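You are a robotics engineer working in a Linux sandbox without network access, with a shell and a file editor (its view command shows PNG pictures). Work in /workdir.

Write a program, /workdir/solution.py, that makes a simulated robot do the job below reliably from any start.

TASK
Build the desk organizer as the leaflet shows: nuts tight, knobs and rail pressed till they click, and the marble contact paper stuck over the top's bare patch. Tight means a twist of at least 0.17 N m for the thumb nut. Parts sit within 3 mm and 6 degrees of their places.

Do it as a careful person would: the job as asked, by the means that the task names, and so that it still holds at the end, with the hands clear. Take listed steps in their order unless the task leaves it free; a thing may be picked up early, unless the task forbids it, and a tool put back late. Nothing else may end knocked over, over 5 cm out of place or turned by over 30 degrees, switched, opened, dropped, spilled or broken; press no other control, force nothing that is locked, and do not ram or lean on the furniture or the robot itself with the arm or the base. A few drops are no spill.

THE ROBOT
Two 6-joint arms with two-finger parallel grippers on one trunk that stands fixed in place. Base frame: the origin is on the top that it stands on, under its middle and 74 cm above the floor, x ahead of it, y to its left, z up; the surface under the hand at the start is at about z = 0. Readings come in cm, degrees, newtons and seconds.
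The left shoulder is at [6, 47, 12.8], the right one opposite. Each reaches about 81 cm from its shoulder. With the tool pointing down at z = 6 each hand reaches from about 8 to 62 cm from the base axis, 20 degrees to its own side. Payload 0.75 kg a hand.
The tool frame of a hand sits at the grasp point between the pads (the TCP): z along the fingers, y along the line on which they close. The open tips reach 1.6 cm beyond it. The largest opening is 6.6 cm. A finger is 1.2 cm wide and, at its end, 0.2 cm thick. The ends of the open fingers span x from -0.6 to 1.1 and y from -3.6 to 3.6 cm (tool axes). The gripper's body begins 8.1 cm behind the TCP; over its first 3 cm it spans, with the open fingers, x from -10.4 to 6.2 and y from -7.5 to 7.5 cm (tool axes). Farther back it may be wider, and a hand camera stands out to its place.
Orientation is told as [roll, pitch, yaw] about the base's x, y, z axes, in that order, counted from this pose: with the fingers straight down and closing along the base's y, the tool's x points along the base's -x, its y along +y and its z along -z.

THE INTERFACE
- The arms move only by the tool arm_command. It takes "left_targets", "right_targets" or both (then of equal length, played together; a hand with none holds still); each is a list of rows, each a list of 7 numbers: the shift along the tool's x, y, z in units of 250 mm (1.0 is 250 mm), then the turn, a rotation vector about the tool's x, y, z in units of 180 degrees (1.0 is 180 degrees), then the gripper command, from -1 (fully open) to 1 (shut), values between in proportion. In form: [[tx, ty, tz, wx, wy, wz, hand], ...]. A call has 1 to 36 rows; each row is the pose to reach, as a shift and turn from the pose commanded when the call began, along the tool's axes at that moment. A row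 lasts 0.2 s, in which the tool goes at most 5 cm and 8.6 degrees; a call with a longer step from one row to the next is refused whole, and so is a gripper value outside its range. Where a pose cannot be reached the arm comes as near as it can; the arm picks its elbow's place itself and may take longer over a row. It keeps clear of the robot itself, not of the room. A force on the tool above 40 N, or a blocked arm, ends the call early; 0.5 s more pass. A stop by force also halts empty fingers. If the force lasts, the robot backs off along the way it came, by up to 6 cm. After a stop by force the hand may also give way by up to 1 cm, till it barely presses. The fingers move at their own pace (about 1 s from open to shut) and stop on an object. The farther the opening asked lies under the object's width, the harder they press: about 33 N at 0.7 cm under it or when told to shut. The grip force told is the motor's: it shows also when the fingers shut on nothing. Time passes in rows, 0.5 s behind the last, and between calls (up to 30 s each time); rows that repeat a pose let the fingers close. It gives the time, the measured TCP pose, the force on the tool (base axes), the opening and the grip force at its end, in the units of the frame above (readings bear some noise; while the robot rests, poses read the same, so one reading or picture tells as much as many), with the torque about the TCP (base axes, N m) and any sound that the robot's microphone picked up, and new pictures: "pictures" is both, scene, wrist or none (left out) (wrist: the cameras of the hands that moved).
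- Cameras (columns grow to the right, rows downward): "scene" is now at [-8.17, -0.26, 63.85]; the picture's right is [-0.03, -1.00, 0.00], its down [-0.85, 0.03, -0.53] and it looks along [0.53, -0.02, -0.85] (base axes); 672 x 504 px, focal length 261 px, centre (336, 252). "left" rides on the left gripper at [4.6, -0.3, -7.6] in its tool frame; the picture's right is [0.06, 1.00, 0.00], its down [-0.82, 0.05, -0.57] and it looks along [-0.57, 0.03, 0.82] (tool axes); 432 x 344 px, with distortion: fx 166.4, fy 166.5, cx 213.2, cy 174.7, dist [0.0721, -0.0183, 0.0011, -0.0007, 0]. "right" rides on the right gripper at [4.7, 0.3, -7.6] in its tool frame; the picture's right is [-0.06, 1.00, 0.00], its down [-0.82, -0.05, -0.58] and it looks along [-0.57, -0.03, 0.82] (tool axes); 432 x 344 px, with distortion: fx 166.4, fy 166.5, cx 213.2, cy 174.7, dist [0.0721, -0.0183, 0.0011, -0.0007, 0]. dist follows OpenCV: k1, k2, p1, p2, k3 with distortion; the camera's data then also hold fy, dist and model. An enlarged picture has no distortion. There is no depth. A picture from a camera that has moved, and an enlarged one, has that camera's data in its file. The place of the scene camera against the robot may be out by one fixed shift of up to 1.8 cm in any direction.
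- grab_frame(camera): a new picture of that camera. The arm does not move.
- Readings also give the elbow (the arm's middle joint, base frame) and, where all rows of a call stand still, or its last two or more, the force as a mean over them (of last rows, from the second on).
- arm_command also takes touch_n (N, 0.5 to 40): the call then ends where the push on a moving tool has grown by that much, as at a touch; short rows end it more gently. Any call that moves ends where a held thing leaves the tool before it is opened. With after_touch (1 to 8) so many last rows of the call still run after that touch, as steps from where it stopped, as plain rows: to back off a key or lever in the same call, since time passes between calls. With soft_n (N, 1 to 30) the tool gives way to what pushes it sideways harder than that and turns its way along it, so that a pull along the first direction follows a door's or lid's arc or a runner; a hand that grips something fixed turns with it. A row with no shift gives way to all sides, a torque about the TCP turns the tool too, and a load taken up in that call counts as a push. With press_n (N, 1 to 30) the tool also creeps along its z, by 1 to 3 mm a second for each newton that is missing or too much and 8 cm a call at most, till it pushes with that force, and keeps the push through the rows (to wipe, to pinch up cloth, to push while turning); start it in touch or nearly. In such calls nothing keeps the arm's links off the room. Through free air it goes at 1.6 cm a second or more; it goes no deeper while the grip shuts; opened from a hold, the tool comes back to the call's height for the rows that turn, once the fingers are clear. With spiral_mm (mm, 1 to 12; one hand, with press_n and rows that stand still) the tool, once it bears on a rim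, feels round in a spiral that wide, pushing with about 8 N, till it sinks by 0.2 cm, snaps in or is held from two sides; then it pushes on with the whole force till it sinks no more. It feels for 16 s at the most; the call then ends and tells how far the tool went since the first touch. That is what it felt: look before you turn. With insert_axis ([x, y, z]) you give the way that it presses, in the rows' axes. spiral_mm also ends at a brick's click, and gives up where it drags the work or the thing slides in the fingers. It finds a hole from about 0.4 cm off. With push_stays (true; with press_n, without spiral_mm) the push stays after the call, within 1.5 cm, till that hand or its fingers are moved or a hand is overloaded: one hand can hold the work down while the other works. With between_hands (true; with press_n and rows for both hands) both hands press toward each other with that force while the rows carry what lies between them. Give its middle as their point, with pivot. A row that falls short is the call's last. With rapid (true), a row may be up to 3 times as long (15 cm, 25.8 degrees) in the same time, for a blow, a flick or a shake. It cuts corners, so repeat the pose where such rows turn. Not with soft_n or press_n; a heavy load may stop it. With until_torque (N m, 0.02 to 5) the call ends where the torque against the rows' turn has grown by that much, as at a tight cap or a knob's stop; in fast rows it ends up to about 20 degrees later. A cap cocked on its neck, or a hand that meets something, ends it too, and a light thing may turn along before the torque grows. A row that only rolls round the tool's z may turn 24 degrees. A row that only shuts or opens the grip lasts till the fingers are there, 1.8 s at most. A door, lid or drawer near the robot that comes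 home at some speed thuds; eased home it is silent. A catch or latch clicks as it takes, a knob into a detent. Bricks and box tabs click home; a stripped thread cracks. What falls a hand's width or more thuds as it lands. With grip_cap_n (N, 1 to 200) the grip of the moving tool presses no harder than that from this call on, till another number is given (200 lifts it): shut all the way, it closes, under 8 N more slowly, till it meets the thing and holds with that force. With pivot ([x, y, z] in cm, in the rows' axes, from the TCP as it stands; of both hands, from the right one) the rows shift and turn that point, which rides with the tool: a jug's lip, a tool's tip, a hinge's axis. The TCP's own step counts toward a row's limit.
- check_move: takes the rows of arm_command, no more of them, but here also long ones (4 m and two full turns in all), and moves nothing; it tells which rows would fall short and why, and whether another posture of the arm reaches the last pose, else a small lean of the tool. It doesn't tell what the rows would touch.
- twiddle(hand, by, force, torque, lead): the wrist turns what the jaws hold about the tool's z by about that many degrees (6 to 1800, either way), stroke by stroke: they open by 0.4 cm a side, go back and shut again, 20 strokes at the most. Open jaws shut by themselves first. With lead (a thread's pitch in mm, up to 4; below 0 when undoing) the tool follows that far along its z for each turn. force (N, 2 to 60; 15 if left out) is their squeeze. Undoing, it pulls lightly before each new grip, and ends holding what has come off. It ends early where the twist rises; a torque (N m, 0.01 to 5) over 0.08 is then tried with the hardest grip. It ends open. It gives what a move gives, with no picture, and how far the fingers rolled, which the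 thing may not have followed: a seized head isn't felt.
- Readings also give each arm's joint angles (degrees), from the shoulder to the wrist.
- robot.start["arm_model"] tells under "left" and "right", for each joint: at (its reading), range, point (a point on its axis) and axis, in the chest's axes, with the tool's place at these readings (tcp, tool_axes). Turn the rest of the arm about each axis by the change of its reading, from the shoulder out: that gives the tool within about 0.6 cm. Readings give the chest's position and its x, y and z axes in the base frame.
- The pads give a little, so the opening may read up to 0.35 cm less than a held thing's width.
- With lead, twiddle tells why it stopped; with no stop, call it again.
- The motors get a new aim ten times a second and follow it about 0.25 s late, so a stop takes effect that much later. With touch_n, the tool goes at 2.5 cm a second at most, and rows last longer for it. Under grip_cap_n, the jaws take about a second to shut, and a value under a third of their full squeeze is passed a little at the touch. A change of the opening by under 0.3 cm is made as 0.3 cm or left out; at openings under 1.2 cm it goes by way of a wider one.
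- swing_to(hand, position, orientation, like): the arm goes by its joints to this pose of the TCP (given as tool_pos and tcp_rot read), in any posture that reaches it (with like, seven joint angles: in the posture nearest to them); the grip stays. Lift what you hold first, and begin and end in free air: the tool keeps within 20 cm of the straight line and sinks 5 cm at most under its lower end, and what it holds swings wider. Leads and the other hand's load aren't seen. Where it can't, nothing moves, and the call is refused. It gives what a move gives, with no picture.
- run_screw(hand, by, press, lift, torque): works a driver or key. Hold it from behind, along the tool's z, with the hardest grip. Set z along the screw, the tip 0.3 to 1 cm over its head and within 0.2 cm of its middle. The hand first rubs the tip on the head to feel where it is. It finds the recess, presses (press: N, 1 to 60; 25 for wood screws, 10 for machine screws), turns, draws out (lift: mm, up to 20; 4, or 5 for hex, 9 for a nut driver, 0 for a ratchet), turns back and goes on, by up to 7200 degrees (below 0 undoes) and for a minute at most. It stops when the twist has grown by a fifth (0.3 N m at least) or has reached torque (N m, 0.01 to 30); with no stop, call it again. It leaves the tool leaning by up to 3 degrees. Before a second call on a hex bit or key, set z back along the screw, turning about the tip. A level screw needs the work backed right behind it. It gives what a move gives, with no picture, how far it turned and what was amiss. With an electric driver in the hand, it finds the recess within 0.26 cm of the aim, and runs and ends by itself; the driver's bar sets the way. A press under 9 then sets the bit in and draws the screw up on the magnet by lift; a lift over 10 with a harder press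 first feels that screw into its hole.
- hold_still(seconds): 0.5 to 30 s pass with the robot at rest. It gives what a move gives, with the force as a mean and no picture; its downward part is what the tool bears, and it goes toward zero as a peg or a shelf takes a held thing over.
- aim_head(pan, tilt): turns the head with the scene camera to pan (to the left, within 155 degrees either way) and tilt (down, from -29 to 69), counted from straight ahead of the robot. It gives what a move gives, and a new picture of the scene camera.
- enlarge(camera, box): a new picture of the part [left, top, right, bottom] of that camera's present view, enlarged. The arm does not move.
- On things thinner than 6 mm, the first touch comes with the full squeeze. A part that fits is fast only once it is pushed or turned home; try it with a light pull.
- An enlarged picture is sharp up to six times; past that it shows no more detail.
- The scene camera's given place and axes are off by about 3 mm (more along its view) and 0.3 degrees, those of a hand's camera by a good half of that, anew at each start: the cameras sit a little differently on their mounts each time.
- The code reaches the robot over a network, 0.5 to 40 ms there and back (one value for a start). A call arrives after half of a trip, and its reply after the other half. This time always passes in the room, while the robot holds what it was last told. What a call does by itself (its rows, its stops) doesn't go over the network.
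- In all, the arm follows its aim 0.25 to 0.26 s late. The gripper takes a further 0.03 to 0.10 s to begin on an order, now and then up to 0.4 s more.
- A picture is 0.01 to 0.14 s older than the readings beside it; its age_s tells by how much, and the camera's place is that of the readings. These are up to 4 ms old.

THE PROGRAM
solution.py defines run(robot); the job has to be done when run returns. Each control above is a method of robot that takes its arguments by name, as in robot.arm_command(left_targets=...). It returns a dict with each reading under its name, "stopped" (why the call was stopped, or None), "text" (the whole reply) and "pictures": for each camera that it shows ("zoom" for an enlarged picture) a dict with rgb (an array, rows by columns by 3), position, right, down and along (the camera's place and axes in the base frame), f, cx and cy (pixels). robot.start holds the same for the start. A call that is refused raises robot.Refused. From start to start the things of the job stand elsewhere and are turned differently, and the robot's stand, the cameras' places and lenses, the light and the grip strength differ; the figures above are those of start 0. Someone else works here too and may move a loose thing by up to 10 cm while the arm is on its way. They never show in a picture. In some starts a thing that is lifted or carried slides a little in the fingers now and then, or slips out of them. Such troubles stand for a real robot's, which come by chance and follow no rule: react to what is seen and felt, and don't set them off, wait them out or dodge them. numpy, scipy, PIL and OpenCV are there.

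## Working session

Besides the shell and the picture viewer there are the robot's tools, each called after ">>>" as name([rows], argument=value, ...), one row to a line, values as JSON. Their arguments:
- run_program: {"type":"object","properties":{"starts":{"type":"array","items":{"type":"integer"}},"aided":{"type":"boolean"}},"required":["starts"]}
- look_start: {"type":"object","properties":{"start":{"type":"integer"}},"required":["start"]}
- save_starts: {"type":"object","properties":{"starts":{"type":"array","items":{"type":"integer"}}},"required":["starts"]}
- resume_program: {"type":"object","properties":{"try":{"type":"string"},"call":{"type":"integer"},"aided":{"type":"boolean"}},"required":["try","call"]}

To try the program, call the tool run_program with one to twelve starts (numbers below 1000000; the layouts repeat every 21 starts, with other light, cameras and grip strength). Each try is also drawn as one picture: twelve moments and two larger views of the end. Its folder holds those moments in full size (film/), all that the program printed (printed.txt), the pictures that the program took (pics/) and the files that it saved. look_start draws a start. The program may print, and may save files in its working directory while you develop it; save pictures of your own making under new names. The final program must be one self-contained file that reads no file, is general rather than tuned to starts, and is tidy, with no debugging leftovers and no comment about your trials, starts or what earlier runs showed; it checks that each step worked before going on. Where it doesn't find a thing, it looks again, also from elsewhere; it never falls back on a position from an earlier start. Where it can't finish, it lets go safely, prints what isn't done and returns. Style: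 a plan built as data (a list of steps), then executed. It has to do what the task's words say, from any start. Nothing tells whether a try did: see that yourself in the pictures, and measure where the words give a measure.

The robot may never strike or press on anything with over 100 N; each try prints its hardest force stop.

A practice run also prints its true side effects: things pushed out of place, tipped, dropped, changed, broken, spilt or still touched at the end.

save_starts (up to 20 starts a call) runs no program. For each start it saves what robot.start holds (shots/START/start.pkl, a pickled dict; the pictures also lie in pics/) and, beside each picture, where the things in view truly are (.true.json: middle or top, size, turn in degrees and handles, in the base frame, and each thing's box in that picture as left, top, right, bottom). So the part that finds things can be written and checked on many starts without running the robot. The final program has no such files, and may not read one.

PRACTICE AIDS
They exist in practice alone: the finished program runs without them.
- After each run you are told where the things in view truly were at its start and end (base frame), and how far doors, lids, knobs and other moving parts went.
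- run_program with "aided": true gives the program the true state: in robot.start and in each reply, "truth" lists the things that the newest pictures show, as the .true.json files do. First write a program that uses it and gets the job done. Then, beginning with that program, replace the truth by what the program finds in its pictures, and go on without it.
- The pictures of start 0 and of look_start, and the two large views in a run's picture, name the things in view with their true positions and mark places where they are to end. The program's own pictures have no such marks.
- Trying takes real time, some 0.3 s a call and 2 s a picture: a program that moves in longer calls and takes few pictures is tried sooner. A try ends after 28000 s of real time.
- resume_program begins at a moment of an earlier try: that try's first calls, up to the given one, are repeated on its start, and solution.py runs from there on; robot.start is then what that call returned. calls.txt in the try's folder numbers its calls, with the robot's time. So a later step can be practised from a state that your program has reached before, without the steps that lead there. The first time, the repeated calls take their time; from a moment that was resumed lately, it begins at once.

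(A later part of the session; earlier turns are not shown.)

```bash
cd /workdir; cat src/h_steps.py
```

```text
from g_skills import *


# ----------------------------------------------------------------------------
# The steps of the leaflet.
# ----------------------------------------------------------------------------

TIGHT = 0.17
ROLL_FRICTION = 0.13


def survey(desk, _kind, _seat):
    """Finds the things on the desk, and calibrates the cameras and the arms on the base."""
    for arm in desk.arms:
        arm.swing(Arm.REST)
    desk.scene = desk.robot.aim_head(pan=0, tilt=55)["pictures"]["scene"]
    desk.parts = [desk.base]
    view = desk.overview()
    find_base(desk, view)
    desk.calibrate([])
    view.pose = desk.scene_pose()
    hunt(desk, view, [None], THINGS)
    desk.fixtures += [(pose(bag.pose[:3, 3]) @ place, half) for bag in desk.of_kind("bag") for place, half in SURROUNDINGS]
    desk.calibrate(desk.arms)
    if not desk.measure([desk.look(desk.base.corners())], {desk.base: 0.2}, 0.75):
        raise Trouble("the base has moved")


def best_base_pose(desk):
    """Where the base had best stand so that the arms can bring every part to it."""
    model = copy.copy(desk)
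    model.base, roof = Part("base", desk.base.pose), Part("top", np.eye(4), TOP_SEAT)
    model.parts = furniture = desk.of_kind(*FURNITURE, "rail")
    places, halves = zip(*model.blocks(*desk.of_kind("rail")), *desk.fixtures)
    jobs = [(step, part, all_stops(model, part, take_site(part), desk.arms, 9.0))
            for step in PLAN if step.bring in (fit_wall, fit_top, lay_paper, fit_rail) for part in desk.of_kind(step.kind)[:1]]

    def trouble(T):
        room = distances(desk.base.corners(T), places, halves).min()
        return (4 + norm([(T[0, 3] - 30) / 10, (T[1, 3] - 1) / 16]) + abs(yaw_of(T) + 90) / 20 + ramp(room, 2.5, 0) ** 2
                + 999 * (room < 0.7))

    def job_costs(T):
        model.parts = [*furniture, model.base, roof]
        model.set_base(T)
        for step in PLAN:
            if step.bring in (start_nut, fit_drawer, fit_knob):
                place = T @ step.seat
                arms = [desk.left if place[1, 3] > roof.pose[1, 3] else desk.right] if step.kind == "nut" else desk.arms
                stops = all_stops(model, Part(step.kind, lifted(T, 99)), seat_site(step.kind, place), arms, 0.0)
                yield stops[0].cost / 2 if stops else 25
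        for step, part, takes in jobs:
            model.parts = [*furniture, model.base] + [roof] * (step.kind not in PANELS)
            # The base creeps while the walls go in, and there is little room to spare for the top.
            creeps = [flat_pose(k, 1.2, -1.5 * k) for k in (-1, 1)] if step.kind == "top" else spins(1)
            cost = max(direct_leg(model, part, takes, seat_site(step.kind, T @ creep @ step.seat))[0] for creep in creeps)
            yield min(cost, 9 if step.kind == "rail" else 25)

    poses = itertools.starmap(flat_pose, itertools.product(range(17, 35), range(-14, 11), range(-105, -14, 15)))
    options = [(20 * (abs(wrap(yaw_of(desk.base.pose) + 70)) > 45), desk.base.pose),
               *sorted(((trouble(T), T) for T in poses), key=lambda option: option[0])]
    best = (300, desk.base.pose)
    for tries in range(200):
        if best[0] < max(min(16 + tries, 33), options[0][0]):
            break
        cost, T = options[0]
        for cost in itertools.accumulate(job_costs(T), initial=cost):
            if cost > best[0]:
                break
        else:
            best = (cost, T)
        note('trial', T[:2, 3], yaw_of(T), np.array([cost]))
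        options = [(cost, other) for cost, other in options if norm((other - T)[:2, 3]) > 2.5 or other[:2, 0] @ T[:2, 0] < 0.99]
    return best[1]


def set_out_base(desk, kind, _seat):
    target = best_base_pose(desk)
    if target is not desk.base.pose:
        set_down(desk, *fetch(desk, kind, seat_site(kind, target)))
    desk.clear_view()
    if not desk.measure([desk.look(desk.base.corners(), border=2)], {desk.base: 1.5}):
        raise Trouble("the base is not where it was put")


def fit_wall(desk, kind, seat):
    """Dips one corner into the slot, draws it against the slot's side and then its end, and lowers the other corner."""
    job = Fitting(desk, kind, desk.base, seat)
    arm, half = job.arm, SHAPES[kind].boxes[0][1]
    signs = np.array([-1 if apply(job.stop.hold.tool, PAD)[0] > 0.5 else 1, np.sign(job.stop.spin[1, 1]), 1])
    corner = half * signs * [1, 1, -1]

    def tipped(x, y, z, lean, dip):
        return (pose(signs * [x, y, z + SLOT_DEPTH]) @ turn_about(corner, EY, signs[0] * dip)
                @ turn_about(corner, EX, -signs[1] * lean))

    def lower(moves):
        """Makes these moves, and gives how high each end then is over the slot's floor."""
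        for move in moves:
            arm.move(job.tool(move), speed=2)
            note('    way', (job.offset(corner) - SLOT_DEPTH * EZ) * signs)
        if job.offset(corner)[2] < SLOT_DEPTH / 2:
            desk.put(job.part, job.part.pose @ twist(twist_of(inv(job.part.pose) @ job.place) * [0, 0, 1, 0, 1, 0]))
        job.look(0.25, least=0.8)
        note('  down', job.offset(corner) * signs, job.offset(corner * [-1, 1, 1]) * signs)
        return [job.offset(half * [k, 0, -1])[2] for k in (-1, 1)]

    # The long back panel turns level in the fingers as it goes down, so there the hand keeps some of its dip.
    # It is left leaning a little towards the uprights, since nothing would keep it from sagging the other way.
    dip, (inset, slide, kept, rest) = 4, (-0.3, 0.5, 0.0, 0.0) if kind == "upright" else (-0.2, 0.55, 2.0, -1.5)
    arm.move(job.tool(tipped(-0.45, inset, 1.5, WALL_LEAN, dip)), rest=1)
    job.watch(job.part.corners(shift(z=0.8)), job.place[:3, 1])
    for beyond, farther in ((0.3, 0.0), (0.45, 0.3), (0.2, -0.1), (0.35, 0.5)):
        for doubt, height in ((1.3, 0.5), (0.3, 0.2)):
            job.look(doubt)
            job.line_up(tipped(-0.45, inset, height, WALL_LEAN, dip), 0.08, point=corner)
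        job.line_up(tipped(-0.45, inset, -0.22, WALL_LEAN, dip), 0.15, 1.5, corner)
        note('    way', 'dipped', (job.offset(corner) - SLOT_DEPTH * EZ) * signs)
        way = [(-0.45, beyond, -0.5, WALL_LEAN, dip)] * 2 + [(-0.45, 0.15, -0.6 + 0.03 * kept, 1, dip)]
        way += [(slide + farther, 0, -0.5 - 0.07 * kept, 0, dip), (slide + farther, 0, -0.6 - 0.1 * kept, 0, (dip + kept) / 2)]
        way += [(x, 0, z - 0.2 * kept, rest, kept) for x, z in ((0.3, -0.8), (0.1, -0.95), (0.1, -0.7))]
        ends = lower([tipped(*point) for point in way])
        if min(ends) < 0.35 < max(ends):
            # One end rides on the deck, so the other is drawn against its own end of the slot.
            low = np.sign(ends[0] - ends[1])
            ends = lower([shift(0.55 * low - job.offset()[0], 0, -0.1) @ inv(job.place) @ job.part.pose,
                          *(shift(x * low) @ tipped(0, 0, z, rest, 0) @ turn(EY, -low * kept / 2)
                            for x, z in ((0.4, -0.7), (0.1, -0.9), (0, -0.7)))])
        if max(ends) < 0.35:
            return job.let_go()
        TRUTH(desk, kind)
        arm.move(lifted(arm.tool, 1.5), job.tool(tipped(-0.45, inset, 1.0, WALL_LEAN, dip)), rest=1, speed=4)
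    raise Trouble(f"the {kind} does not go into its slot")


def stroke(desk, top, way, speed):
    """Leads the shut fingertips through these points, which count from the middle of the top's face."""
    middle = np.mean(way, axis=0) * [1, 1, 0]
    moves = [pose(top.pose[:3, :3] @ (point - middle)) for point in way]
    corners = itertools.product(*zip(np.min(way, axis=0)[:2], np.max(way, axis=0)[:2]), [1])
    stop = reach_for(desk, top, touches(middle + 0.4 * EZ, -EZ, (0, 12, 24)),
                     [pose(1.15 * top.pose[:3, :3] @ (corner - middle)) for corner in corners])
    desk.measure([desk.look(top.corners(), eye) for eye in (stop.arm, None)], {desk.base: 0.6})
    stop.arm.move(*(move @ top.pose @ stop.hold.tool for move in moves), speed=speed)
    stop.arm.move(*stop.arm.exit)


def fit_top(desk, kind, seat):
    """Threads the top onto the studs, front edge down, and lets it slide off the fingers."""
    job = Fitting(desk, kind, desk.base, seat)
    job.arm.move(job.tool(shift(z=3.0) @ turn(EX, 8)), rest=1)
    job.watch(np.vstack([job.part.corners(shift(z=2.0)), desk.base.corners(inv(seat))]), job.place[:3, 0])
    job.eyes = [job.helper, None] if job.helper in job.eyes else [None]
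    job.look(1.3)
    for radius in (0.08, 0.25, 0.4):
        job.line_up(shift(z=2.1) @ turn(EX, 8), 0.05, 0.3)
        job.look()
        job.line_up(shift(z=2.1) @ turn(EX, 8), 0.05, 0.3)
        circle = [pose(apply(spin, [radius, 0, 1.5])) @ turn(EX, 8) for spin in spins(8)]
        way = [shift(z=1.5) @ turn(EX, 8), *circle, shift(z=1.15) @ turn(EX, 10)]
        job.arm.move(*(job.tool(move) for move in way), speed=2)
        job.look(0.5)
        note('  studs', [job.offset(k * STUD_X * EX).round(2) for k in (-1, 1)])
        if max(job.offset(k * STUD_X * EX)[2] for k in (-1, 1)) < 1.6:
            return job.let_go(shift(z=0.4))
        job.arm.move(lifted(job.arm.tool, 1.2), speed=3, rest=1)
        job.look(0.8)
    raise Trouble("the top does not go onto the studs")


def seat_top(desk, kind, seat):
    """Where the top hangs on a stud, the fingertips rub it round lightly till it drops; a hard push would skew the walls."""
    top = desk.seated(kind, seat)
    desk.measure([desk.look(top.corners(), border=6)], {desk.base: 0.4, top: 0.5})
    for x in (-STUD_X, STUD_X):
        if apply(inv(seat) @ top.seat, x * EX)[2] > 0.4:
            circle = [apply(spin, [0.45, 0, -0.4]) for spin in spins(8)]
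            stroke(desk, top, [[0.8 * x, 0, 0]] + np.array([EZ, -0.4 * EZ, *circle, *circle, EZ]), 4)
    desk.put(top, desk.base.pose @ seat)


def regrip(arm, middle, angle):
    """Takes hold of a nut anew, with the wrist rolled to this angle."""
    if arm.width < 2.1:
        raise Trouble("the fingers came off the nut")
    arm.grip(NUT_HOLD.opening)
    arm.roll(angle - arm.rolled)
    arm.settle(frame(middle, -EZ, arm.tool[:3, 1]), np.zeros(3), tolerance(EZ, 0.1, 0.15, 1.5), 3)
    if arm.grip(0.0) < 2.1:
        raise Trouble("the fingers missed the nut")


def wind(arm, strokes):
    """Turns the nut between the fingers clockwise, in short bites once it resists. Tells whether it came up tight."""
    middle, free, bites = arm.tool[:3, 3].copy(), [ROLL_FRICTION] * 5, []
    for _ in range(strokes):
        regrip(arm, middle, 90 * (len(bites) % 2) - 160)
        middle[2] = max(middle[2] - 0.07, ROOF + NUT_HOLD.tool[2, 3] - 0.1)
        if bites:
            middle[:2] = arm.tool[:2, 3]
        while arm.rolled < 125:
            torque = arm.roll(21 if bites and bites[-1] > 1.5 * TIGHT else 39.5)[arm.name + "_torque"][2]
            friction = min(np.median(free), 1.25 * ROLL_FRICTION)
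            if torque > friction + 0.7 * TIGHT:
                bites.append(torque - friction)
                note('  bite', arm.name, arm.rolled, np.median(free), bites[-1], arm.width, arm.tool[:3, 3] - middle, arm.heard)
                break
            free = [*free, torque][:13]
        if np.greater(bites, 1.15 * TIGHT).sum() >= 6:
            return True
    return False


def start_nut(desk, kind, seat):
    """Sets a nut on its stud and runs it most of the way down; one nut tightened alone would lever the top up."""
    job = Fitting(desk, kind, desk.base, seat)
    job.hover(STUD_TOP - ROOF + 0.2, border=5)
    job.feel_in(STUD_TOP - ROOF, 0.3)
    job.release(shift(z=0.2))
    wind(job.arm, 5)
    job.let_go(shift(z=0.2))


def tighten_nuts(desk, kind, _seat):
    """Each hand takes a nut. While one turns, the other holds the organizer, with its long side turned away."""
    nuts, angles = sorted(desk.of_kind(kind), key=lambda nut: -nut.pose[1, 3]), {}
    for arm, nut, other in zip(desk.arms, nuts, nuts[::-1]):
        desk.put(nut, pose(nut.pose[:3, 3]))
        reach_for(desk, nut, [NUT_HOLD], arms=[arm])
        desk.measure([desk.look(nut.corners(), eye, 5) for eye in (arm, None)], {desk.base: 0.5, nut: 0.5})
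        x, y, _ = apply(inv(arm.tool), other.pose[:3, 3])
        arm.hold, angles[arm] = NUT_HOLD, np.clip(wrap(arm.rolled + np.degrees(np.arctan2(y, x))), -155, 155)
        arm.roll(angles[arm] - arm.rolled)
        T = frame(apply(nut.pose, NUT_HOLD.tool[:3, 3]), -EZ, arm.tool[:3, 1])
        arm.exit = [lifted(T, 3)]
        arm.move(T, speed=4)
        arm.settle(T, np.zeros(3), tolerance(EZ, 0.06, 0.1, 1.0))
        arm.grip(0.0)
    for arm, nut in zip(desk.arms, nuts):
        middle = np.append(arm.tool[:2, 3], ROOF + NUT_HOLD.tool[2, 3])
        if not nut.fast:
            if not wind(arm, 25):
                raise Trouble("a nut does not come up tight")
            nut.fast, nut.seat[2, 3] = True, ROOF
            regrip(arm, middle, angles[arm])
    for arm, nut in zip(desk.arms, nuts):
        let_go(desk, arm, nut)


def lay_paper(desk, kind, seat):
    """Trails the sheet onto the top on its far edge, where the glue does not take, and keeps it in line while tipping it flat."""
    job = Fitting(desk, kind, desk.seated("top", TOP_SEAT), inv(TOP_SEAT) @ seat)
    arm = job.arm
    job.part.grasp = inv(lifted(job.stop.tool, -1.2)) @ job.place
    arm.move(*(job.tool(move) for move in TRAIL[::-1]), speed=6, rest=2)
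    job.watch(job.part.corners(TRAIL[0]), EZ)
    job.eyes = [job.helper, None] if job.helper in job.eyes else [None]
    job.look(1.2)
    job.line_up(TRAIL[0], 0.05, 0.3, PAPER_EDGE)
    for angle in (13, 11, 9, 7, 5.2, 3.5):
        job.look()
        arm.take_stock()
        arm.move(job.tool(page(angle)), speed=1, rest=1)
        note('   page', angle, job.offset(PAPER_EDGE), twist_of(inv(job.place) @ job.part.pose)[3:])
    for _ in range(3):
        job.look()
        if max(norm(job.offset(PAPER_EDGE + x * EX)[:2]) for x in (-7, 7)) < 0.17:
            break
        job.line_up(page(4), 0.05, 0.4, PAPER_EDGE)
    TRUTH(desk, kind)
    for angle in (1.5, -1.5):
        arm.take_stock()
        arm.move(job.tool(page(angle)), speed=0.6, rest=2)
        note('   page', angle, job.offset(PAPER_EDGE), twist_of(inv(job.place) @ job.part.pose)[3:])
    job.release()
    job.part.fast, job.host.shape = True, make_top()
    arm.opening, arm.exit = 1.2, []
    arm.move(lifted(arm.tool, 0.2), rest=3)
    arm.back_off(3.5)


def smooth_paper(desk, _kind, _seat):
    """Dabs the sheet down all over, from the middle outwards."""
    spots = [(side * x, PATCH_Y + y) for side in (-1, 1) for x in np.linspace(0.8, 7, 5) for y in (-1.8, 1.8)]
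    stroke(desk, desk.seated("top", TOP_SEAT), np.array([(*spot, z) for spot in spots for z in (0.6, 0.6, -0.4, -0.4, 0.6)]), 9)


def fit_rail(desk, kind, seat):
    job = Fitting(desk, kind, desk.seated("top", TOP_SEAT), inv(TOP_SEAT) @ seat)
    job.hover(PEG + 0.2, angle=0.25)
    for wiggle in (0.6, 1.2, 1.8):
        job.feel_in(PEG, 0.22, wiggle)
        job.look(0.5)
        note('  pegs', [job.offset(x * EX).round(2) for x in (-7, 7)])
        if max(job.offset(x * EX)[2] for x in (-7, 7)) < PEG - 0.12:
            job.part.fast = press(job.arm, PAD, -EZ, (6, 10))
            return job.let_go(shift(z=0.1))
        job.arm.move(lifted(job.arm.tool, 1.3), speed=3, rest=1)
        job.aim(PEG + 0.2, angle=0.25)
    raise Trouble("the rail's pegs do not find their holes")


def click_rail(desk, kind, seat):
    """The bar would slip in the fingers before the pegs click, so the shut tips press on its middle, crosswise."""
    rail = desk.seated(kind, seat)
    if rail.fast:
        return
    stop = reach_for(desk, rail, [hold for hold in touches([0, 0, 4.1], -EZ, (0, 12, 24)) if abs(hold.tool[1, 0]) > 0.97])
    arm, arm.heard = stop.arm, ""
    desk.measure([desk.look(rail.corners(), eye, 3) for eye in (arm, None)], {desk.base: 0.5, rail: 0.2})
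    T = rail.pose @ stop.hold.tool
    arm.move(lifted(T, 0.5), speed=5)
    arm.settle(lifted(T, 0.3), TIP, tolerance(EZ, 0.07, 0.15, 1.5))
    arm.nudge(TIP, [-0.6 * EZ], tolerance(EZ, 0.03, 0.1, 2.0))
    rail.fast = press(arm, TIP, -EZ, (7, 12, 16, 20, 23, 26, 29))
    arm.back_off(3)
    if not rail.fast:
        rail.seat = None
        raise Trouble("the rail did not click")
    desk.put(rail, desk.base.pose @ seat)


def fit_drawer(desk, kind, seat):
    """Steers one back corner into the bay, then the other, and slides the drawer in as far as the fingers allow."""
    job = Fitting(desk, kind, desk.base, seat)
    arm, corner = job.arm, np.array([3.5, 0, -4.85])
    arm.move(job.tool(shift(0, 0.5, 11.2)), rest=1)
    job.watch(job.part.corners(shift(z=8)), EZ)
    job.look(0.8)

    def steered(x, z, yaw):
        return shift(x, 0.3, z) @ turn_about(corner, EY, yaw)

    job.line_up(steered(-0.45, 10.1, 5), 0.06, point=corner)
    job.look()
    entry = [steered(-0.45, 9.3, 5)] * 2 + [steered(0.4, 9.3, 5)] * 2 + [steered(0.3, 8.0, 3)]
    for way in (entry, [steered(0.05, 7.3, 0), inv(job.planned) @ job.stop.place]):
        arm.move(*(job.tool(move) for move in way), speed=3)
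        job.look(0.6)
        if job.offset(corner)[2] > way[-1][2, 3] + 0.65:
            raise Trouble("the drawer caught on its bay")
    job.let_go(shift(z=job.offset()[2]))


def shut_drawer(desk, kind, seat):
    """Pushes with the fingertips: upright while the drawer is far out, then slanting to get under the top's edge."""
    drawer, outward = desk.seated(kind, seat), -desk.base.pose[:3, 1]
    for height, leans, short in ((0.2, (60, 70), 2.2), (-1.3, (40, 50, 60), -0.45)):
        out = (inv(seat) @ drawer.seat)[2, 3]
        if short > 0 and out < short + 1:
            continue
        way = [pose((max(short, 0) - out) * outward), pose(outward)]
        stop = reach_for(desk, drawer, touches([0, height, 4.85], -EZ, leans), way, lead=pose(outward))
        desk.measure([desk.look(desk.base.corners(), eye) for eye in (stop.arm, None)], {desk.base: 0.5})
        T = desk.base.pose @ seat @ shift(z=short) @ stop.hold.tool
        stop.arm.move(pose(outward) @ drawer.pose @ stop.hold.tool, T, T, pose(outward) @ T, speed=4)
        stop.arm.back_off(3)
        desk.put(drawer, desk.base.pose @ seat @ shift(z=max(short + 0.3, 0)))


def fit_knob(desk, kind, seat):
    """Presses a knob into a drawer while the other hand holds the organizer down."""
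    drawer, top = desk.seated("drawer", seat), desk.of_kind("top")[0]
    job = Fitting(desk, kind, drawer, shift(z=4.85 - PEG))
    job.eyes = [job.arm, job.helper, None]
    job.hover(PEG + 0.5, angle=1.0)
    stop = reach_for(desk, top, touches([seat[0, 3] - MIDDLE, 0.5, 0.4], -EZ, (0, 15, 30)), arms=[job.helper])
    job.helper.move(lifted(stop.tool, -0.1), speed=3)
    job.helper.push(TIP, -28 * EZ)
    for forces in ((6, 10, 13, 15), (8, 13, 17, 20), (8, 13, 17, 20)):
        job.aim(PEG + 0.2, 1.0)
        job.feel_in(PEG, 0.2)
        peg, inward = job.part.grasp[:3, 3], -job.place[:3, 2]
        if not press(job.arm, peg, inward, (3, 6, 8, 10, 12)):
            job.look()
            job.circle(0.25)
        if press(job.arm, peg, inward, forces):
            # One more push takes the drawer right home, and sets the back panel straight.
            for force in (10, 17, 17, 0):
                job.arm.push(peg, force * inward)
            job.part.fast = True
            job.let_go()
            return job.helper.move(*job.helper.exit)
        job.arm.move(job.tool(shift(z=PEG + 0.6)), speed=2, rest=1)
    raise Trouble("the knob did not click")


def fit_cup(desk, kind, seat):
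    job = Fitting(desk, kind, desk.base, seat)
    job.hover(DECK - seat[2, 3] + 0.2)
    job.feel_in(DECK - seat[2, 3], 0.25)
    job.let_go()


# ----------------------------------------------------------------------------
# The plan, and its execution.
# ----------------------------------------------------------------------------

@dataclass
class Step:
    """bring takes a part of this kind to its seat on the base, and finish does the rest.
    The part is then expected to have sagged like this, and may be so many cm proud."""
    name: str
    kind: str = None
    seat: np.ndarray = None
    bring: object = None
    finish: object = None
    sag: np.ndarray = field(default_factory=shift)
    proud: float = 0.3


SIDES = (("left", -1), ("right", 1))
BAYS = [(side, shift(MIDDLE + 4 * k, -0.2, DECK + 2.35) @ turn(EX, 90)) for side, k in SIDES]
PLAN = [
    Step("look over the desk", finish=survey),
    Step("set out the base", "base", finish=set_out_base),
    *(Step(f"fit the {side} upright", "upright", flat_pose(MIDDLE + 8 * k, -0.4, -90 if k < 0 else 90, 3.8), fit_wall)
      for side, k in (("left", -1), ("middle", 0), ("right", 1))),
    Step("fit the back panel", "back", shift(MIDDLE, 4.9, 3.8), fit_wall, sag=turn_about(-2.8 * EZ, EX, 3)),
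    Step("lay the top on", "top", TOP_SEAT, fit_top, seat_top),
    *(Step(f"start the {side} nut", "nut", shift(MIDDLE + k * STUD_X, 0, ROOF), start_nut, proud=1.2) for side, k in SIDES),
    Step("tighten the nuts", "nut", finish=tighten_nuts),
    Step("stick the paper over the patch", "paper", shift(MIDDLE, PATCH_Y, ROOF), lay_paper, smooth_paper),
    Step("press the rail in", "rail", shift(MIDDLE, RAIL_Y, ROOF - PEG), fit_rail, click_rail),
    *(Step(f"slide the {side} drawer in", "drawer", bay, fit_drawer, shut_drawer) for side, bay in BAYS),
    *(Step(f"press the {side} knob in", "knob", bay @ shift(z=4.85 - PEG), fit_knob) for side, bay in BAYS),
    Step("set the tall cup in", "tall cup", shift(12.5, 2.9, 1.0), fit_cup),
    Step("set the short cup in", "short cup", shift(12.5, -2.9, 1.0), fit_cup),
]


def misfit(part, step):
    """How far a part is beside its seat and proud of it, and how much it is tilted."""
    off = inv(step.seat @ step.sag) @ part.seat
    return norm(off[:2, 3]), off[2, 3], angle_between(off[:3, 2], EZ)


def inspect(desk, step, proud):
    """Raises Trouble unless the step's part is seen in its seat. One that has missed it counts as loose again."""
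    desk.clear_view()
    part = desk.seated(step.kind, step.seat)
    believed, limits = part.seat, (0.3 if part.kind == "paper" else 0.45, proud, 3 + 10 * proud)
    views = [desk.look(part.corners(), border=6)]
    fine = desk.measure(views, {desk.base: 0.6, part: 0.5}) and np.less(misfit(part, step), limits).all()
    note('  sits', part.kind, np.array(misfit(part, step)), part.support)
    desk.put(part, desk.base.pose @ believed)
    if fine:
        return
    check_base(desk)
    views = [desk.look(part.corners(), border=6)]
    for arm in desk.nearest_arms(part.corners()):
        if desk.watch(arm, part.corners(), desk.base.pose[:3, 0 if part.kind == "upright" else 1]):
            views.append(desk.look(part.corners(), arm, 6))
            desk.retire(arm)
            break
    least, found = FOUND, None
    for out, doubt in ((0, 0.5), (0.6, 0.5), (0, 1.5), (2.5, 1.5), (5, 1.5)):
        desk.put(part, desk.base.pose @ believed @ shift(z=out))
        if least < 0.97 and desk.measure(views, {desk.base: 0.6, part: doubt}, least):
            least, found = part.support + 0.03, part.seat
    desk.put(part, desk.base.pose @ (believed if found is None else found))
    if found is not None:
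        beside, above, tilt = misfit(part, step)
        note('  sits2', part.kind, np.array(misfit(part, step)), least - 0.03)
        if np.less((beside, above, tilt), limits).all():
            return
        if not part.fast and (beside > 0.6 or not step.finish):
            part.seat = None
        raise Trouble(f"the {part.kind} sits {10 * np.hypot(beside, above):.0f} mm and {tilt:.0f} degrees off its place")
    if not part.fast:
        desk.lose(part)
        find(desk, part.kind)
        desk.parts += [part] * (missing(desk, part.kind) > 0)
    raise Trouble(f"the {part.kind} is not to be seen in its place")


def perform(desk, step):
    if step.kind:
        check_desk(desk)
    if step.bring and not desk.seated(step.kind, step.seat):
        step.bring(desk, step.kind, step.seat)
    if step.bring and step.finish and not desk.seated(step.kind, step.seat).fast:
        inspect(desk, step, 8.0)
    if step.finish:
        step.finish(desk, step.kind, step.seat)
    if step.bring:
        inspect(desk, step, step.proud)


def withdraw(desk):
    """Takes both hands out of the work, with whatever they still hold; one that holds the organizer down goes last."""
    for arm in sorted(desk.arms, key=lambda arm: not arm.held):
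        with contextlib.suppress(Trouble, desk.robot.Refused):
            if arm.held and arm.grip(0.0) < arm.hold.width / 2 - 0.1:
                desk.lose(arm.held)
                arm.held = None
            if not arm.held and arm.opening == 0 and arm.width > 0.2:
                arm.grip(min(arm.width + 1.2, OPEN))
            if arm.exit:
                arm.move(*arm.exit, speed=4)
    with contextlib.suppress(Trouble, desk.robot.Refused):
        desk.clear_view()


def attempt(desk, step):
    """Tries a step a few times, in other postures where there are any. Gives what was wrong in the end, or None."""
    for arm in desk.arms:
        arm.shunned = []
    for tries in itertools.count(1):
        desk.last_stop = None
        try:
            return perform(desk, step)
        except (Trouble, ValueError, desk.robot.Refused) as flaw:
            FAILED(desk, step, flaw)
            part = step.bring and desk.seated(step.kind, step.seat)
            if tries >= (2 if part and part.fast else 7):
                return flaw
            if desk.last_stop:
                desk.last_stop.arm.shunned += [desk.last_stop.q] * (5 if isinstance(flaw, OutOfReach) else 1)
        finally:
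            withdraw(desk)


def empty_hands(desk):
    """Puts down whatever the hands still hold."""
    for arm in desk.arms:
        if arm.held:
            with contextlib.suppress(Trouble, desk.robot.Refused):
                park(desk, arm.held, [])
            withdraw(desk)


def run(robot):
    desk = Desk(robot)
    for k, step in enumerate(PLAN):
        flaw = attempt(desk, step)
        if flaw:
            print(f"Not done: {step.name} ({flaw}).")
        if flaw and not (step.bring and desk.seated(step.kind, step.seat)):
            empty_hands(desk)
            for later in PLAN[k + 1:]:
                print(f"Not done: {later.name}.")
            return


def SNAP(*_):
    pass


TRUTH = FAILED = SNAP
```

```bash
cd /workdir; cat src/g_skills.py src/e_survey.py
```

```text
from f_plan import *


# ----------------------------------------------------------------------------
# Taking parts up, carrying them, and lining them up with their seats.
# ----------------------------------------------------------------------------

def approach(desk, stop, T, opening=None):
    """Travels to a pose in free air next to a stop; the hand returns there if anything goes wrong."""
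    desk.last_stop, path = stop, stop.arm.follow([T], stop.q)
    if path is None:
        raise OutOfReach(f"the {stop.arm.name} arm does not reach that far")
    desk.travel(stop.arm, path[-1], opening, rest=1)
    stop.arm.exit = [T]


def confirm(desk, part, arm):
    """Takes a close look at a part that the hand is about to grip."""
    views = [desk.look(part.corners(), eye, 1.5) for eye in (arm, None)]
    if not desk.measure(views, {part: 1.0}):
        if part is not desk.base and not desk.holder(part):
            desk.lose(part)
            hunt(desk, desk.look(part.corners(), arm, 4), [arm, None], [part.kind])
        raise Trouble(f"the {part.kind} is not where it was")
    if part.kind == "drawer":
        place, support = part.pose, part.support
        desk.put(part, place @ turn(EZ, 180))
        if desk.measure(views, {part: 0.5}, support + 0.03):
            raise Trouble("the drawer is the other way round")
        desk.put(part, place)


def pick(desk, part, stop):
    """Takes a part from where it rests, or from the other hand."""
    arm, hold, giver = stop.arm, stop.hold, desk.holder(part)
    if not giver:
        desk.put(part, stop.place)
        desk.retire(arm.partner)
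    approach(desk, stop, stop.tool @ shift(z=-8 if part is desk.base else -3.5), min(hold.opening + 1.5, OPEN))
    confirm(desk, part, arm)
    part.home = part.home or Site([part.pose])
    T = part.pose @ hold.tool
    arm.opening = hold.opening
    arm.move(T @ shift(z=-3), T, speed=6)
    arm.settle(T, PAD, tolerance(T[:3, 2], 0.08, 0.15, 0.7), 2)
    width = arm.grip(0.0)
    note('  gripped', part.kind, width, twist_of(inv(T) @ arm.tool))
    if abs(width - hold.width + 0.1) > 0.3:
        arm.grip(hold.opening)
        raise Trouble(f"the fingers missed the {part.kind}")
    part.grasp = twist(twist_of(inv(arm.tool) @ T) * [1, 0, 1, 0, 1, 0]) @ inv(hold.tool)
    if part is desk.base:
        part.grasp = turn_about(PAD, EX, -BASE_DROOP * hold.tool[1, 0]) @ part.grasp
    part.seat, arm.held, arm.hold, arm.exit = None, part, hold, [stop.way[-1] @ T]
    if giver:
        let_go(desk, giver, part)
    arm.move(*(move @ T for move in stop.way), speed=6)


def let_go(desk, arm, part):
    """Opens the fingers, wider where there is room, and draws them back."""
    roomy = [opening for opening in np.minimum(arm.hold.opening + np.array([0.7, 1.4]), OPEN)
             if min(desk.clearances(arm, [arm.q], opening, but=[part]).values()) > 0.5]
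    arm.held, arm.exit = None, []
    arm.grip(max(roomy, default=arm.hold.opening))
    arm.back_off(8 if part is desk.base else 3.5)


def set_down(desk, part, stop):
    arm = stop.arm
    approach(desk, stop, lifted(stop.tool, 7 if part is desk.base else 4))
    desk.measure([desk.look(part.corners(), eye, 1.5) for eye in (arm, None)], {part: 1.3})
    T = stop.place @ inv(part.grasp)
    if part.kind in PANELS:
        arm.settle(lifted(T, 2), apply(inv(T), stop.place[:3, 3] * [1, 1, 0]), tolerance(EZ, 0.06, 0.15, 0.5))
        arm.move(lifted(T, 1.2), speed=2)
    else:
        arm.settle(lifted(T, 2), PAD, tolerance(EZ, 0.5, 0.5, 2), 2)
    arm.settle(lifted(T, 0.3), PAD, tolerance(EZ, 0.2, 0.1, 0.7), 3)
    arm.nudge(PAD, [-0.45 * EZ], tolerance(EZ, 0.03, 0.1, 0.7))
    let_go(desk, arm, part)
    desk.put(part, stop.place)


def work_space(place):
    """The box round the base, at this pose, that is to stay free of loose parts."""
    return place @ shift(y=-6), np.array([17.0, 15.0, 30.0])


def present_hold(arm):
    """The hand's hold as it is after the part has slid in the fingers."""
    return arm.hold if arm.held.kind == "paper" else replace(arm.hold, tool=inv(arm.held.grasp))


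def park(desk, part, avoid, holds=None, turns=None):
    """Puts a part, held or not, on a free spot outside these boxes; a panel goes back into the rack if it can."""
    arm = desk.holder(part)
    takes = [] if arm else [take for take in all_stops(desk, part, take_site(part, holds), desk.arms, 4) if not take.blockers]
    spots = [part.home] * (part.kind in PANELS) + free_spots(desk, part, [part.pose[:3, 3]], 20, avoid, turns)
    for limit, spot, take in itertools.product((5, 25), spots, takes[:10] or [None]):
        down = (take or arm) and best_stop(desk, take.arm if take else arm, part, take.hold if take else present_hold(arm), spot, limit)
        if down and not down.blockers:
            note('park', part.kind, part.pose[:2, 3], down.place[:2, 3])
            if take:
                pick(desk, part, take)
            return set_down(desk, part, down)
    raise Trouble(f"the {part.kind} cannot be put out of the way")


def fetch(desk, kind, site):
    """Gets a loose part of this kind into a hold in which it can be left at the site. Gives the part and that stop."""
    avoid = [work_space(site.places[0] if kind == "base" else desk.base.pose)]
    for arm in desk.arms:
        if arm.held:
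            fits = arm.held.kind == kind and arm.hold in site.holds
            leave = fits and best_stop(desk, arm, arm.held, present_hold(arm), site, 7.0 if kind in SMALL else 99.0)
            if leave and not leave.blockers:
                return arm.held, leave
            park(desk, arm.held, avoid)
    if not desk.loose(kind):
        find(desk, kind)
    for _ in range(8):
        astray = [part for part in desk.loose(kind) if gap(part.pose, site.places[0])[0] < 4]
        legs = [(*best_leg(desk, part, site), part) for part in astray or desk.loose(kind)]
        cost, stops, direct, part = min(legs, key=lambda leg: leg[0], default=(0, [None], False, None))
        if stops[0] is None and part and part.toppled:
            turns = [turn(EZ, yaw) @ lifted(stance, 0.2) for stance in (FALLEN[kind][0], resting(kind, turn(EX, 105)))
                     for yaw in (-90, -60, -120)]
            park(desk, part, [(desk.base.pose, [21, 12, 30]), (part.pose, [3, 3, 3])], RIGHTING[kind], turns)
            desk.lose(part)
            find(desk, kind)
            continue
        if stops[0] is None:
            desk.parts = [part for part in desk.parts if part is desk.base or part not in desk.loose(kind)]
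            desk.lost ^= {kind}
            raise Trouble(f"no {kind} is in sight and within reach")
        take, *passing, leave = stops
        note('leg', kind, direct, take.arm.name, cost, take.hold.cost, *(stop.q for stop in stops), [p.kind for p in take.blockers + leave.blockers])
        if take.blockers or leave.blockers:
            park(desk, (take.blockers + leave.blockers)[0], avoid + take.shadow() + leave.shadow())
            continue
        pick(desk, part, take)
        if passing:
            approach(desk, passing[0], passing[0].tool)
            pick(desk, part, passing[1])
        if direct:
            return part, leave
        set_down(desk, part, leave)
    raise Trouble(f"the {kind} cannot be brought into a good hold")


def reach_for(desk, part, holds, way=(), arms=None, lead=np.eye(4)):
    """Brings an empty hand next to the easiest of these holds on a seated part, and gives that stop."""
    stops = all_stops(desk, part, Site([part.pose], list(way), holds, beside=bool(arms)), arms or desk.arms, 0.0)
    if not stops:
        raise Trouble(f"the {part.kind} is out of reach")
    stop = stops[0]
    note('reach', part.kind, stop.arm.name, stop.cost, stop.q, [p.kind for p in stop.blockers])
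    if not arms:
        for blocker in stop.blockers:
            park(desk, blocker, [work_space(desk.base.pose), *stop.shadow()])
        desk.retire(stop.arm.partner)
    approach(desk, stop, lead @ stop.tool @ shift(z=-3), stop.hold.opening)
    return stop


def press(arm, point, way, forces):
    """Pushes harder and harder till a snap has been heard, and eases off. Tells whether it has."""
    for force in forces:
        if "snap" not in arm.heard:
            reply = arm.push(point, force * way)
            note('  press', force, arm.tool[:3, 3], reply[arm.name + '_contact_force'], arm.heard)
    arm.push(point, 0 * way)
    return "snap" in arm.heard


class Fitting:
    """A part that is fetched and held before its seat on a host. Offsets count in the seat's axes."""

    def __init__(self, desk, kind, host, seat):
        site = seat_site(kind, host.pose @ seat)
        self.part, self.stop = fetch(desk, kind, site)
        self.desk, self.host, self.arm, self.seat = desk, host, self.stop.arm, seat @ self.stop.spin
        self.helper, self.eyes, self.planned, self.arm.heard = self.arm.partner, [self.arm, None], self.place, ""
        desk.retire(self.helper)
        approach(desk, self.stop, site.way[-1] @ self.stop.tool)

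    @property
    def place(self):
        return self.host.pose @ self.seat

    def tool(self, offset=np.eye(4)):
        return self.place @ offset @ inv(self.part.grasp)

    def offset(self, point=(0, 0, 0)):
        return apply(inv(self.place) @ self.part.pose, point) - point

    def watch(self, points, side):
        """Lets the other hand look on as well, if it can."""
        self.focus = apply(self.place, points)
        if self.desk.watch(self.helper, self.focus, side, beside=self.stop.path[:3]):
            self.eyes[1] = self.helper

    def look(self, doubt=0.3, border=3.5, least=FOUND):
        views = [self.desk.look(self.focus, eye, border) for eye in self.eyes]
        for doubt, least in ((doubt, least), (1.0, FOUND), (2.5, FOUND)):
            hosts = {self.host: 0.5 * doubt} if self.host.kind == "drawer" else {}
            if self.desk.measure(views, {self.desk.base: 0.5 * doubt, **hosts, self.part: doubt}, least):
                return note('  seen', twist_of(inv(self.place) @ self.part.pose))
        raise Trouble(f"the {self.part.kind} or its seat is not to be seen")

    def line_up(self, offset, across, angle=0.6, point=(0, 0, 0)):
        T = self.tool(offset)
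        if gap(T, self.arm.tool)[0] > 0.35:
            self.arm.move(T, speed=5)
        self.arm.settle(T, apply(self.part.grasp, point), tolerance(self.place[:3, 2], across, 0.1, angle))
        note('  lined', twist_of(inv(self.place @ offset) @ self.part.pose))

    def aim(self, height, angle=0.6, border=3.5):
        """Lines the part up by eye, that high over its seat."""
        for doubt in (1.3, 0.3):
            self.look(doubt, border)
            self.line_up(shift(z=height), 0.035, angle)

    def hover(self, height, **options):
        self.arm.exit.insert(0, self.tool(shift(z=height + 0.8)))
        self.arm.move(self.arm.exit[0], rest=1)
        self.watch(self.part.corners(shift(z=height)), self.place[:3, 0] if self.part.kind == "rail" else self.arm.tool[:3, 1])
        self.aim(height, **options)

    def circle(self, radius, wiggle=0.0):
        """Leads the part once round the axis of its seat, bearing on lightly and turning it to and fro by wiggle degrees."""
        axes, home = self.place[:3, :3], -self.offset() * [1, 1, 0] - 0.1 * EZ
        ring = [np.append(axes @ (home + radius * np.array([np.cos(a), np.sin(a), 0])), wiggle * np.sin(2 * a) * axes[:, 2])
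                for a in np.radians(np.arange(0, 361, 45))]
        self.arm.nudge(self.part.grasp[:3, 3], ring + [axes @ home], tolerance(axes[:, 2], 0.03, 0.1, 0.3 if wiggle else 2.0))

    def feel_in(self, rim, depth, wiggle=0.0):
        """Lowers the part along its z onto the rim of its hole and circles there till it has sunk by depth."""
        axis = self.place[:3, 2]
        self.arm.nudge(self.part.grasp[:3, 3], [axis * (rim - 0.5 - self.offset()[2])], tolerance(axis, 0.03, 0.1, 0.3 if wiggle else 2.0))
        for radius in (0.2, 0.3, 0.4, 0.5):
            note('  feel', self.offset())
            if self.offset()[2] > rim - depth:
                self.circle(radius, wiggle)
        if self.offset()[2] > rim - depth:
            raise Trouble(f"the {self.part.kind} did not find its way in")

    def release(self, offset=np.eye(4)):
        """Notes that the part now rests on the organizer, this far from its seat."""
        self.arm.held = None
        self.part.seat = inv(self.desk.base.pose) @ self.place @ offset
        self.desk.set_base(self.desk.base.pose)

    def let_go(self, offset=np.eye(4)):
        self.release(offset)
        let_go(self.desk, self.arm, self.part)
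from e_shop import *


# ----------------------------------------------------------------------------
# Finding things on the desk.
# ----------------------------------------------------------------------------

# What there is, and how many of it, in the order in which it is looked for.
THINGS = {"leaflet": 1, "rack": 1, "upright": 3, "back": 1, "top": 1, "bag": 1, "block": 1, "drawer": 2,
          "stand": 1, "paper": 1, "short cup": 1, "tall cup": 1, "rail": 1, "nut": 2, "knob": 2}
FURNITURE = ("rack", "stand", "block", "leaflet", "bag")
HUES = COLOURS | {"base": green, "top": green, "short cup": blue, "rack": lambda log: np.maximum(green(log), brown(log))}


def edge_maps(view):
    """For each of eight directions, how surely an edge runs that way at each pixel."""
    grey = view.log.mean(axis=2, keepdims=True)
    picture = cv2.GaussianBlur(0.58 * grey + 1.73 * (view.log - grey), (0, 0), 0.8)
    du, dv = (cv2.Sobel(picture, -1, *order, scale=1 / 8) for order in ((1, 0), (0, 1)))
    uu, uv, vv = (du * du).sum(2), (du * dv).sum(2), (dv * dv).sum(2)
    strength, twice = 255 * ramp(np.sqrt(uu + vv), 0.012, 0.05), np.arctan2(-2 * uv, vv - uu)
    return [np.uint8(strength * ramp(np.cos(twice - np.float32(k * np.pi / 4)), 0.6, 0.9)) for k in range(8)]


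def unexplained(desk, view):
    """The pixels that lie neither on an arm nor on an edge of something known."""
    known = view.masked.copy()
    for part in desk.parts:
        sighting = Sighting(view, part.shape, lambda x: part.pose, blocks=desk.blocks(part))
        sighting.search(None, 0.0)
        for pixel in sighting.origins.round().astype(int).tolist():
            cv2.circle(known, pixel, 3, 1, -1)
    return known == 0


def guesses(desk, view, maps, kind, stance):
    """Where the outline of a thing in this stance runs along edges: a score, the spot in the line of sight, and the thing."""
    shape, eye = SHAPES[kind], view.pose[:3, 3]
    step, middle = 2 * shape.spacing, apply(stance, shape.boxes[0][0][:3, 3])
    spots = np.array(np.meshgrid(np.arange(-3, 72, step), np.arange(-64, 72, step), middle[2])).reshape(3, -1).T
    spots = spots[view.holds(view.project(spots))]
    reach = int(0.5 * step * view.f / np.median(apply(inv(view.pose), spots)[:, 2]) + 0.5)
    colour = HUES.get(kind, plain)
    spots = spots[cv2.dilate(colour(view.log), np.ones((25, 25)))[tuple(view.project(spots).astype(int).T[::-1])] > 0.8]
    hue = cv2.dilate(shows(colour, view.log), np.ones((5, 5))) * unexplained(desk, view)
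    disc = cv2.getStructuringElement(cv2.MORPH_ELLIPSE, (2 * reach + 1,) * 2)
    maps = np.array([cv2.blur(cv2.dilate(np.uint8(edges * hue), disc), disc.shape) for edges in maps])
    maps -= np.minimum(maps, np.roll(maps, 4, axis=0) // 2)
    maps[:, [0, -1]] = maps[:, :, [0, -1]] = 100
    spots = spots[~behind_boxes(spots + 0.2 * EZ, eye, desk.blocks(margin=0.4) + desk.fixtures)]
    if apply(stance, BULK[kind])[:, 2].min() > 0.6:
        racks = [box for rack in desk.of_kind("rack") for box in rack.shape.blocks(rack.pose, 0)]
        spots = spots[behind_boxes(spots - 20 * EZ, 1e4 * EZ, racks)]
    radius = norm((apply(stance, BULK[kind]) - middle)[:, :2], axis=1).max()
    turns = spins(1 if looks_round(kind, stance) else 2 * int(np.pi * radius / step))
    cells, found = (spots / (12 if turns[1:] else 3)).round() @ [1000, 1, 0], []
    for cell, spin in itertools.product(np.unique(cells), turns):
        near = spots[cells == cell]
        centre = near.mean(axis=0)
        T = pose(centre) @ spin @ pose(-middle) @ stance
        points, tangents, _ = shape.outline(apply(inv(T), eye))
        # The leaflet faces the robot, and the brown box to the robot's right is the next table.
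        if len(points) and (kind != "leaflet" or T[0, 1] > 0.8) and (kind != "bag" or T[1, 3] > 0):
            some = np.linspace(0, len(points) - 1, 60).astype(int)
            points, ahead = apply(T, points[some]), apply(T, (points + 0.01 * tangents)[some])
            ways = np.round(np.arctan2(*(view.project(ahead) - view.project(points)).T[::-1]) * 8 / np.pi).astype(int) % 8
            u, v = np.clip(view.project(points + (near - centre)[:, None]) + 0.5, 0, view.size - 1).astype(int).transpose(2, 0, 1)
            scores = maps[ways, v, u].mean(axis=1) / 255
            part = Part(kind, pose(near[scores.argmax()] - centre) @ T)
            found.append((scores.max(), view.on_level(view.project(part.bulk(part.pose).mean(axis=0)), 2), part))
    return sorted(found, key=lambda option: -option[0])


def missing(desk, kind):
    return THINGS[kind] - len(desk.of_kind(kind))


def stances(desk, kind):
    """How a thing may be found, apart from where it is kept."""
    if kind == "paper" or kind in PANELS and kind not in desk.lost:
        return []
    return [*STANCES.get(kind, spins(1)), *FALLEN.get(kind, []) * (kind in desk.lost)]


def likeliest(desk, rivals, eyes, doubt):
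    """Takes a closer look at a spot. Of the things that may be there, gives the one that is seen best, or none."""
    views = [desk.look(part.corners(), eye, 2.5) for part in rivals[:1] for eye in eyes]
    rivals = [part for part in rivals if desk.measure(views, {part: doubt}, 0.5 if part.kind in FURNITURE else FOUND)
              and part.count > len(part.shape.rows) / 8
              and all(gap(part.pose, other.pose)[0] > 1.5 for other in desk.loose(*SMALL, *PANELS))]
    return sorted(rivals, key=lambda part: part.count * part.shape.spacing * (part.support - 0.6))[-1:]


def search(desk, view, maps, eyes, kind):
    """The things of a kind that a view shows and that are not known yet, the surest first."""
    alike = ("nut", "knob") if kind in ("nut", "knob") else [kind]
    options = sorted((option for other in alike for stance in stances(desk, other)
                      for option in guesses(desk, view, maps, other, stance)), key=lambda option: -option[0])
    found, solid = [], [DESK_TOP, *(box for part in desk.of_kind("rack", "stand") for box in part.shape.blocks(part.pose, 0))]
    for _ in range(6):
        if not options or options[0][0] < 0.25 or sum(part.support > 0.85 for part in found) >= missing(desk, kind):
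            break
        rivals, (best, spot, _) = [], options[0]
        for score, middle, part in options:
            if score > 0.7 * best and norm(middle - spot) < 2.2 and all(
                    other.kind != part.kind or gap(other.pose, part.pose)[1] > 35 for other in rivals):
                rivals.append(part)
        rivals = [part for part in rivals if kind in (*FURNITURE, *PANELS) or distances(part.bulk(part.pose), *zip(*solid)).min() > -0.6]
        found += [part for part in likeliest(desk, rivals[:8], eyes, 2.5 * SHAPES[kind].spacing + 0.2)
                  if part.kind == kind and all(gap(part.pose, other.pose)[0] > 2 for other in found)]
        note('  tried', kind, float(best), spot, [(p.kind, round(p.support, 2)) for p in rivals[:6]])
        options = [option for option in options if norm(option[1] - spot) >= 2.2]
    return sorted(found, key=lambda part: -part.support)


def hunt(desk, view, eyes, kinds):
    """Looks for what is missing of these kinds: where it is kept, then all over a view."""
    maps = edge_maps(view)
    for kind in kinds:
        for place in [holder.pose @ home for keeper, kept, home in HOMES if kept == kind for holder in desk.of_kind(keeper)]:
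            if missing(desk, kind):
                desk.parts += likeliest(desk, [Part(kind, place)], eyes, 0.3 if kind in SMALL else 0.8)
        if missing(desk, kind):
            desk.parts += search(desk, view, maps, eyes, kind)[:missing(desk, kind)]


def find_base(desk, view):
    """Finds the base anew, with all that is on it."""
    rest, before = copy.copy(desk), desk.base.pose
    rest.parts = desk.loose(*THINGS)
    best = (FOUND, None)
    for (_, _, guess), spin in itertools.product(guesses(rest, view, edge_maps(view), "base", np.eye(4))[:5], spins(2)):
        desk.set_base(guess.pose @ spin)
        if best[0] < 0.9 and desk.measure([desk.look(desk.base.corners(), border=2.5)], {desk.base: 1.5}, best[0]):
            best = (desk.base.support, desk.base.pose)
    desk.set_base(before if best[1] is None else best[1])
    if best[1] is None:
        raise Trouble("the base is not in sight")


def find(desk, kind):
    """Looks for missing parts of a kind with the scene camera, and then with the hands behind what is in its way."""
    desk.clear_view()
    hunt(desk, desk.overview(), [None], [kind])
    spots = np.array(list(itertools.product(range(-2, 67, 2), range(-60, 50, 2), [1.0])))
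    screens = [desk.blocks(*desk.loose(*THINGS), margin=1)]
    screens += [part.shape.blocks(part.pose, 1) for part in desk.loose("stand", "drawer", "tall cup", "top", "rack", "block")]
    for screen in screens:
        hidden = spots[behind_boxes(spots, desk.scene_pose()[:3, 3], screen)]
        for arm in desk.nearest_arms(hidden) if len(hidden) else ():
            if missing(desk, kind) and not arm.held and desk.watch(arm, hidden, EZ, (50, 65, 85)):
                hunt(desk, desk.look(hidden, arm, 3), [arm], [kind])
                desk.retire(arm)
                break


def check_base(desk):
    if not desk.measure([desk.look(desk.base.corners(), border=2.5)], {desk.base: 1.0}, 0.72) and not desk.holder(desk.base):
        find_base(desk, desk.overview())


def check_desk(desk):
    """Makes sure that the base and the loose parts are where they were, and looks for those that are not."""
    check_base(desk)
    quarters, gone = {}, {kind for kind in desk.lost if missing(desk, kind)}
    for part in desk.loose(*SMALL):
        if not desk.holder(part):
            quarters.setdefault((part.pose[0, 3] > 32, part.pose[1, 3] > -12), []).append(part)
    for parts in quarters.values():
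        view = desk.look(np.concatenate([part.corners() for part in parts]), border=2.5)
        for part in parts:
            seen = copy.copy(part)
            desk.parts.remove(part)
            if desk.measure([view], {seen: 0.8}, 0.5) or seen.count < 40:
                desk.parts.append(part)
            else:
                gone.add(part.kind)
    if gone:
        note('gone', gone)
        desk.lost |= gone
        hunt(desk, desk.overview(), [None], [kind for kind in THINGS if kind in gone])
```

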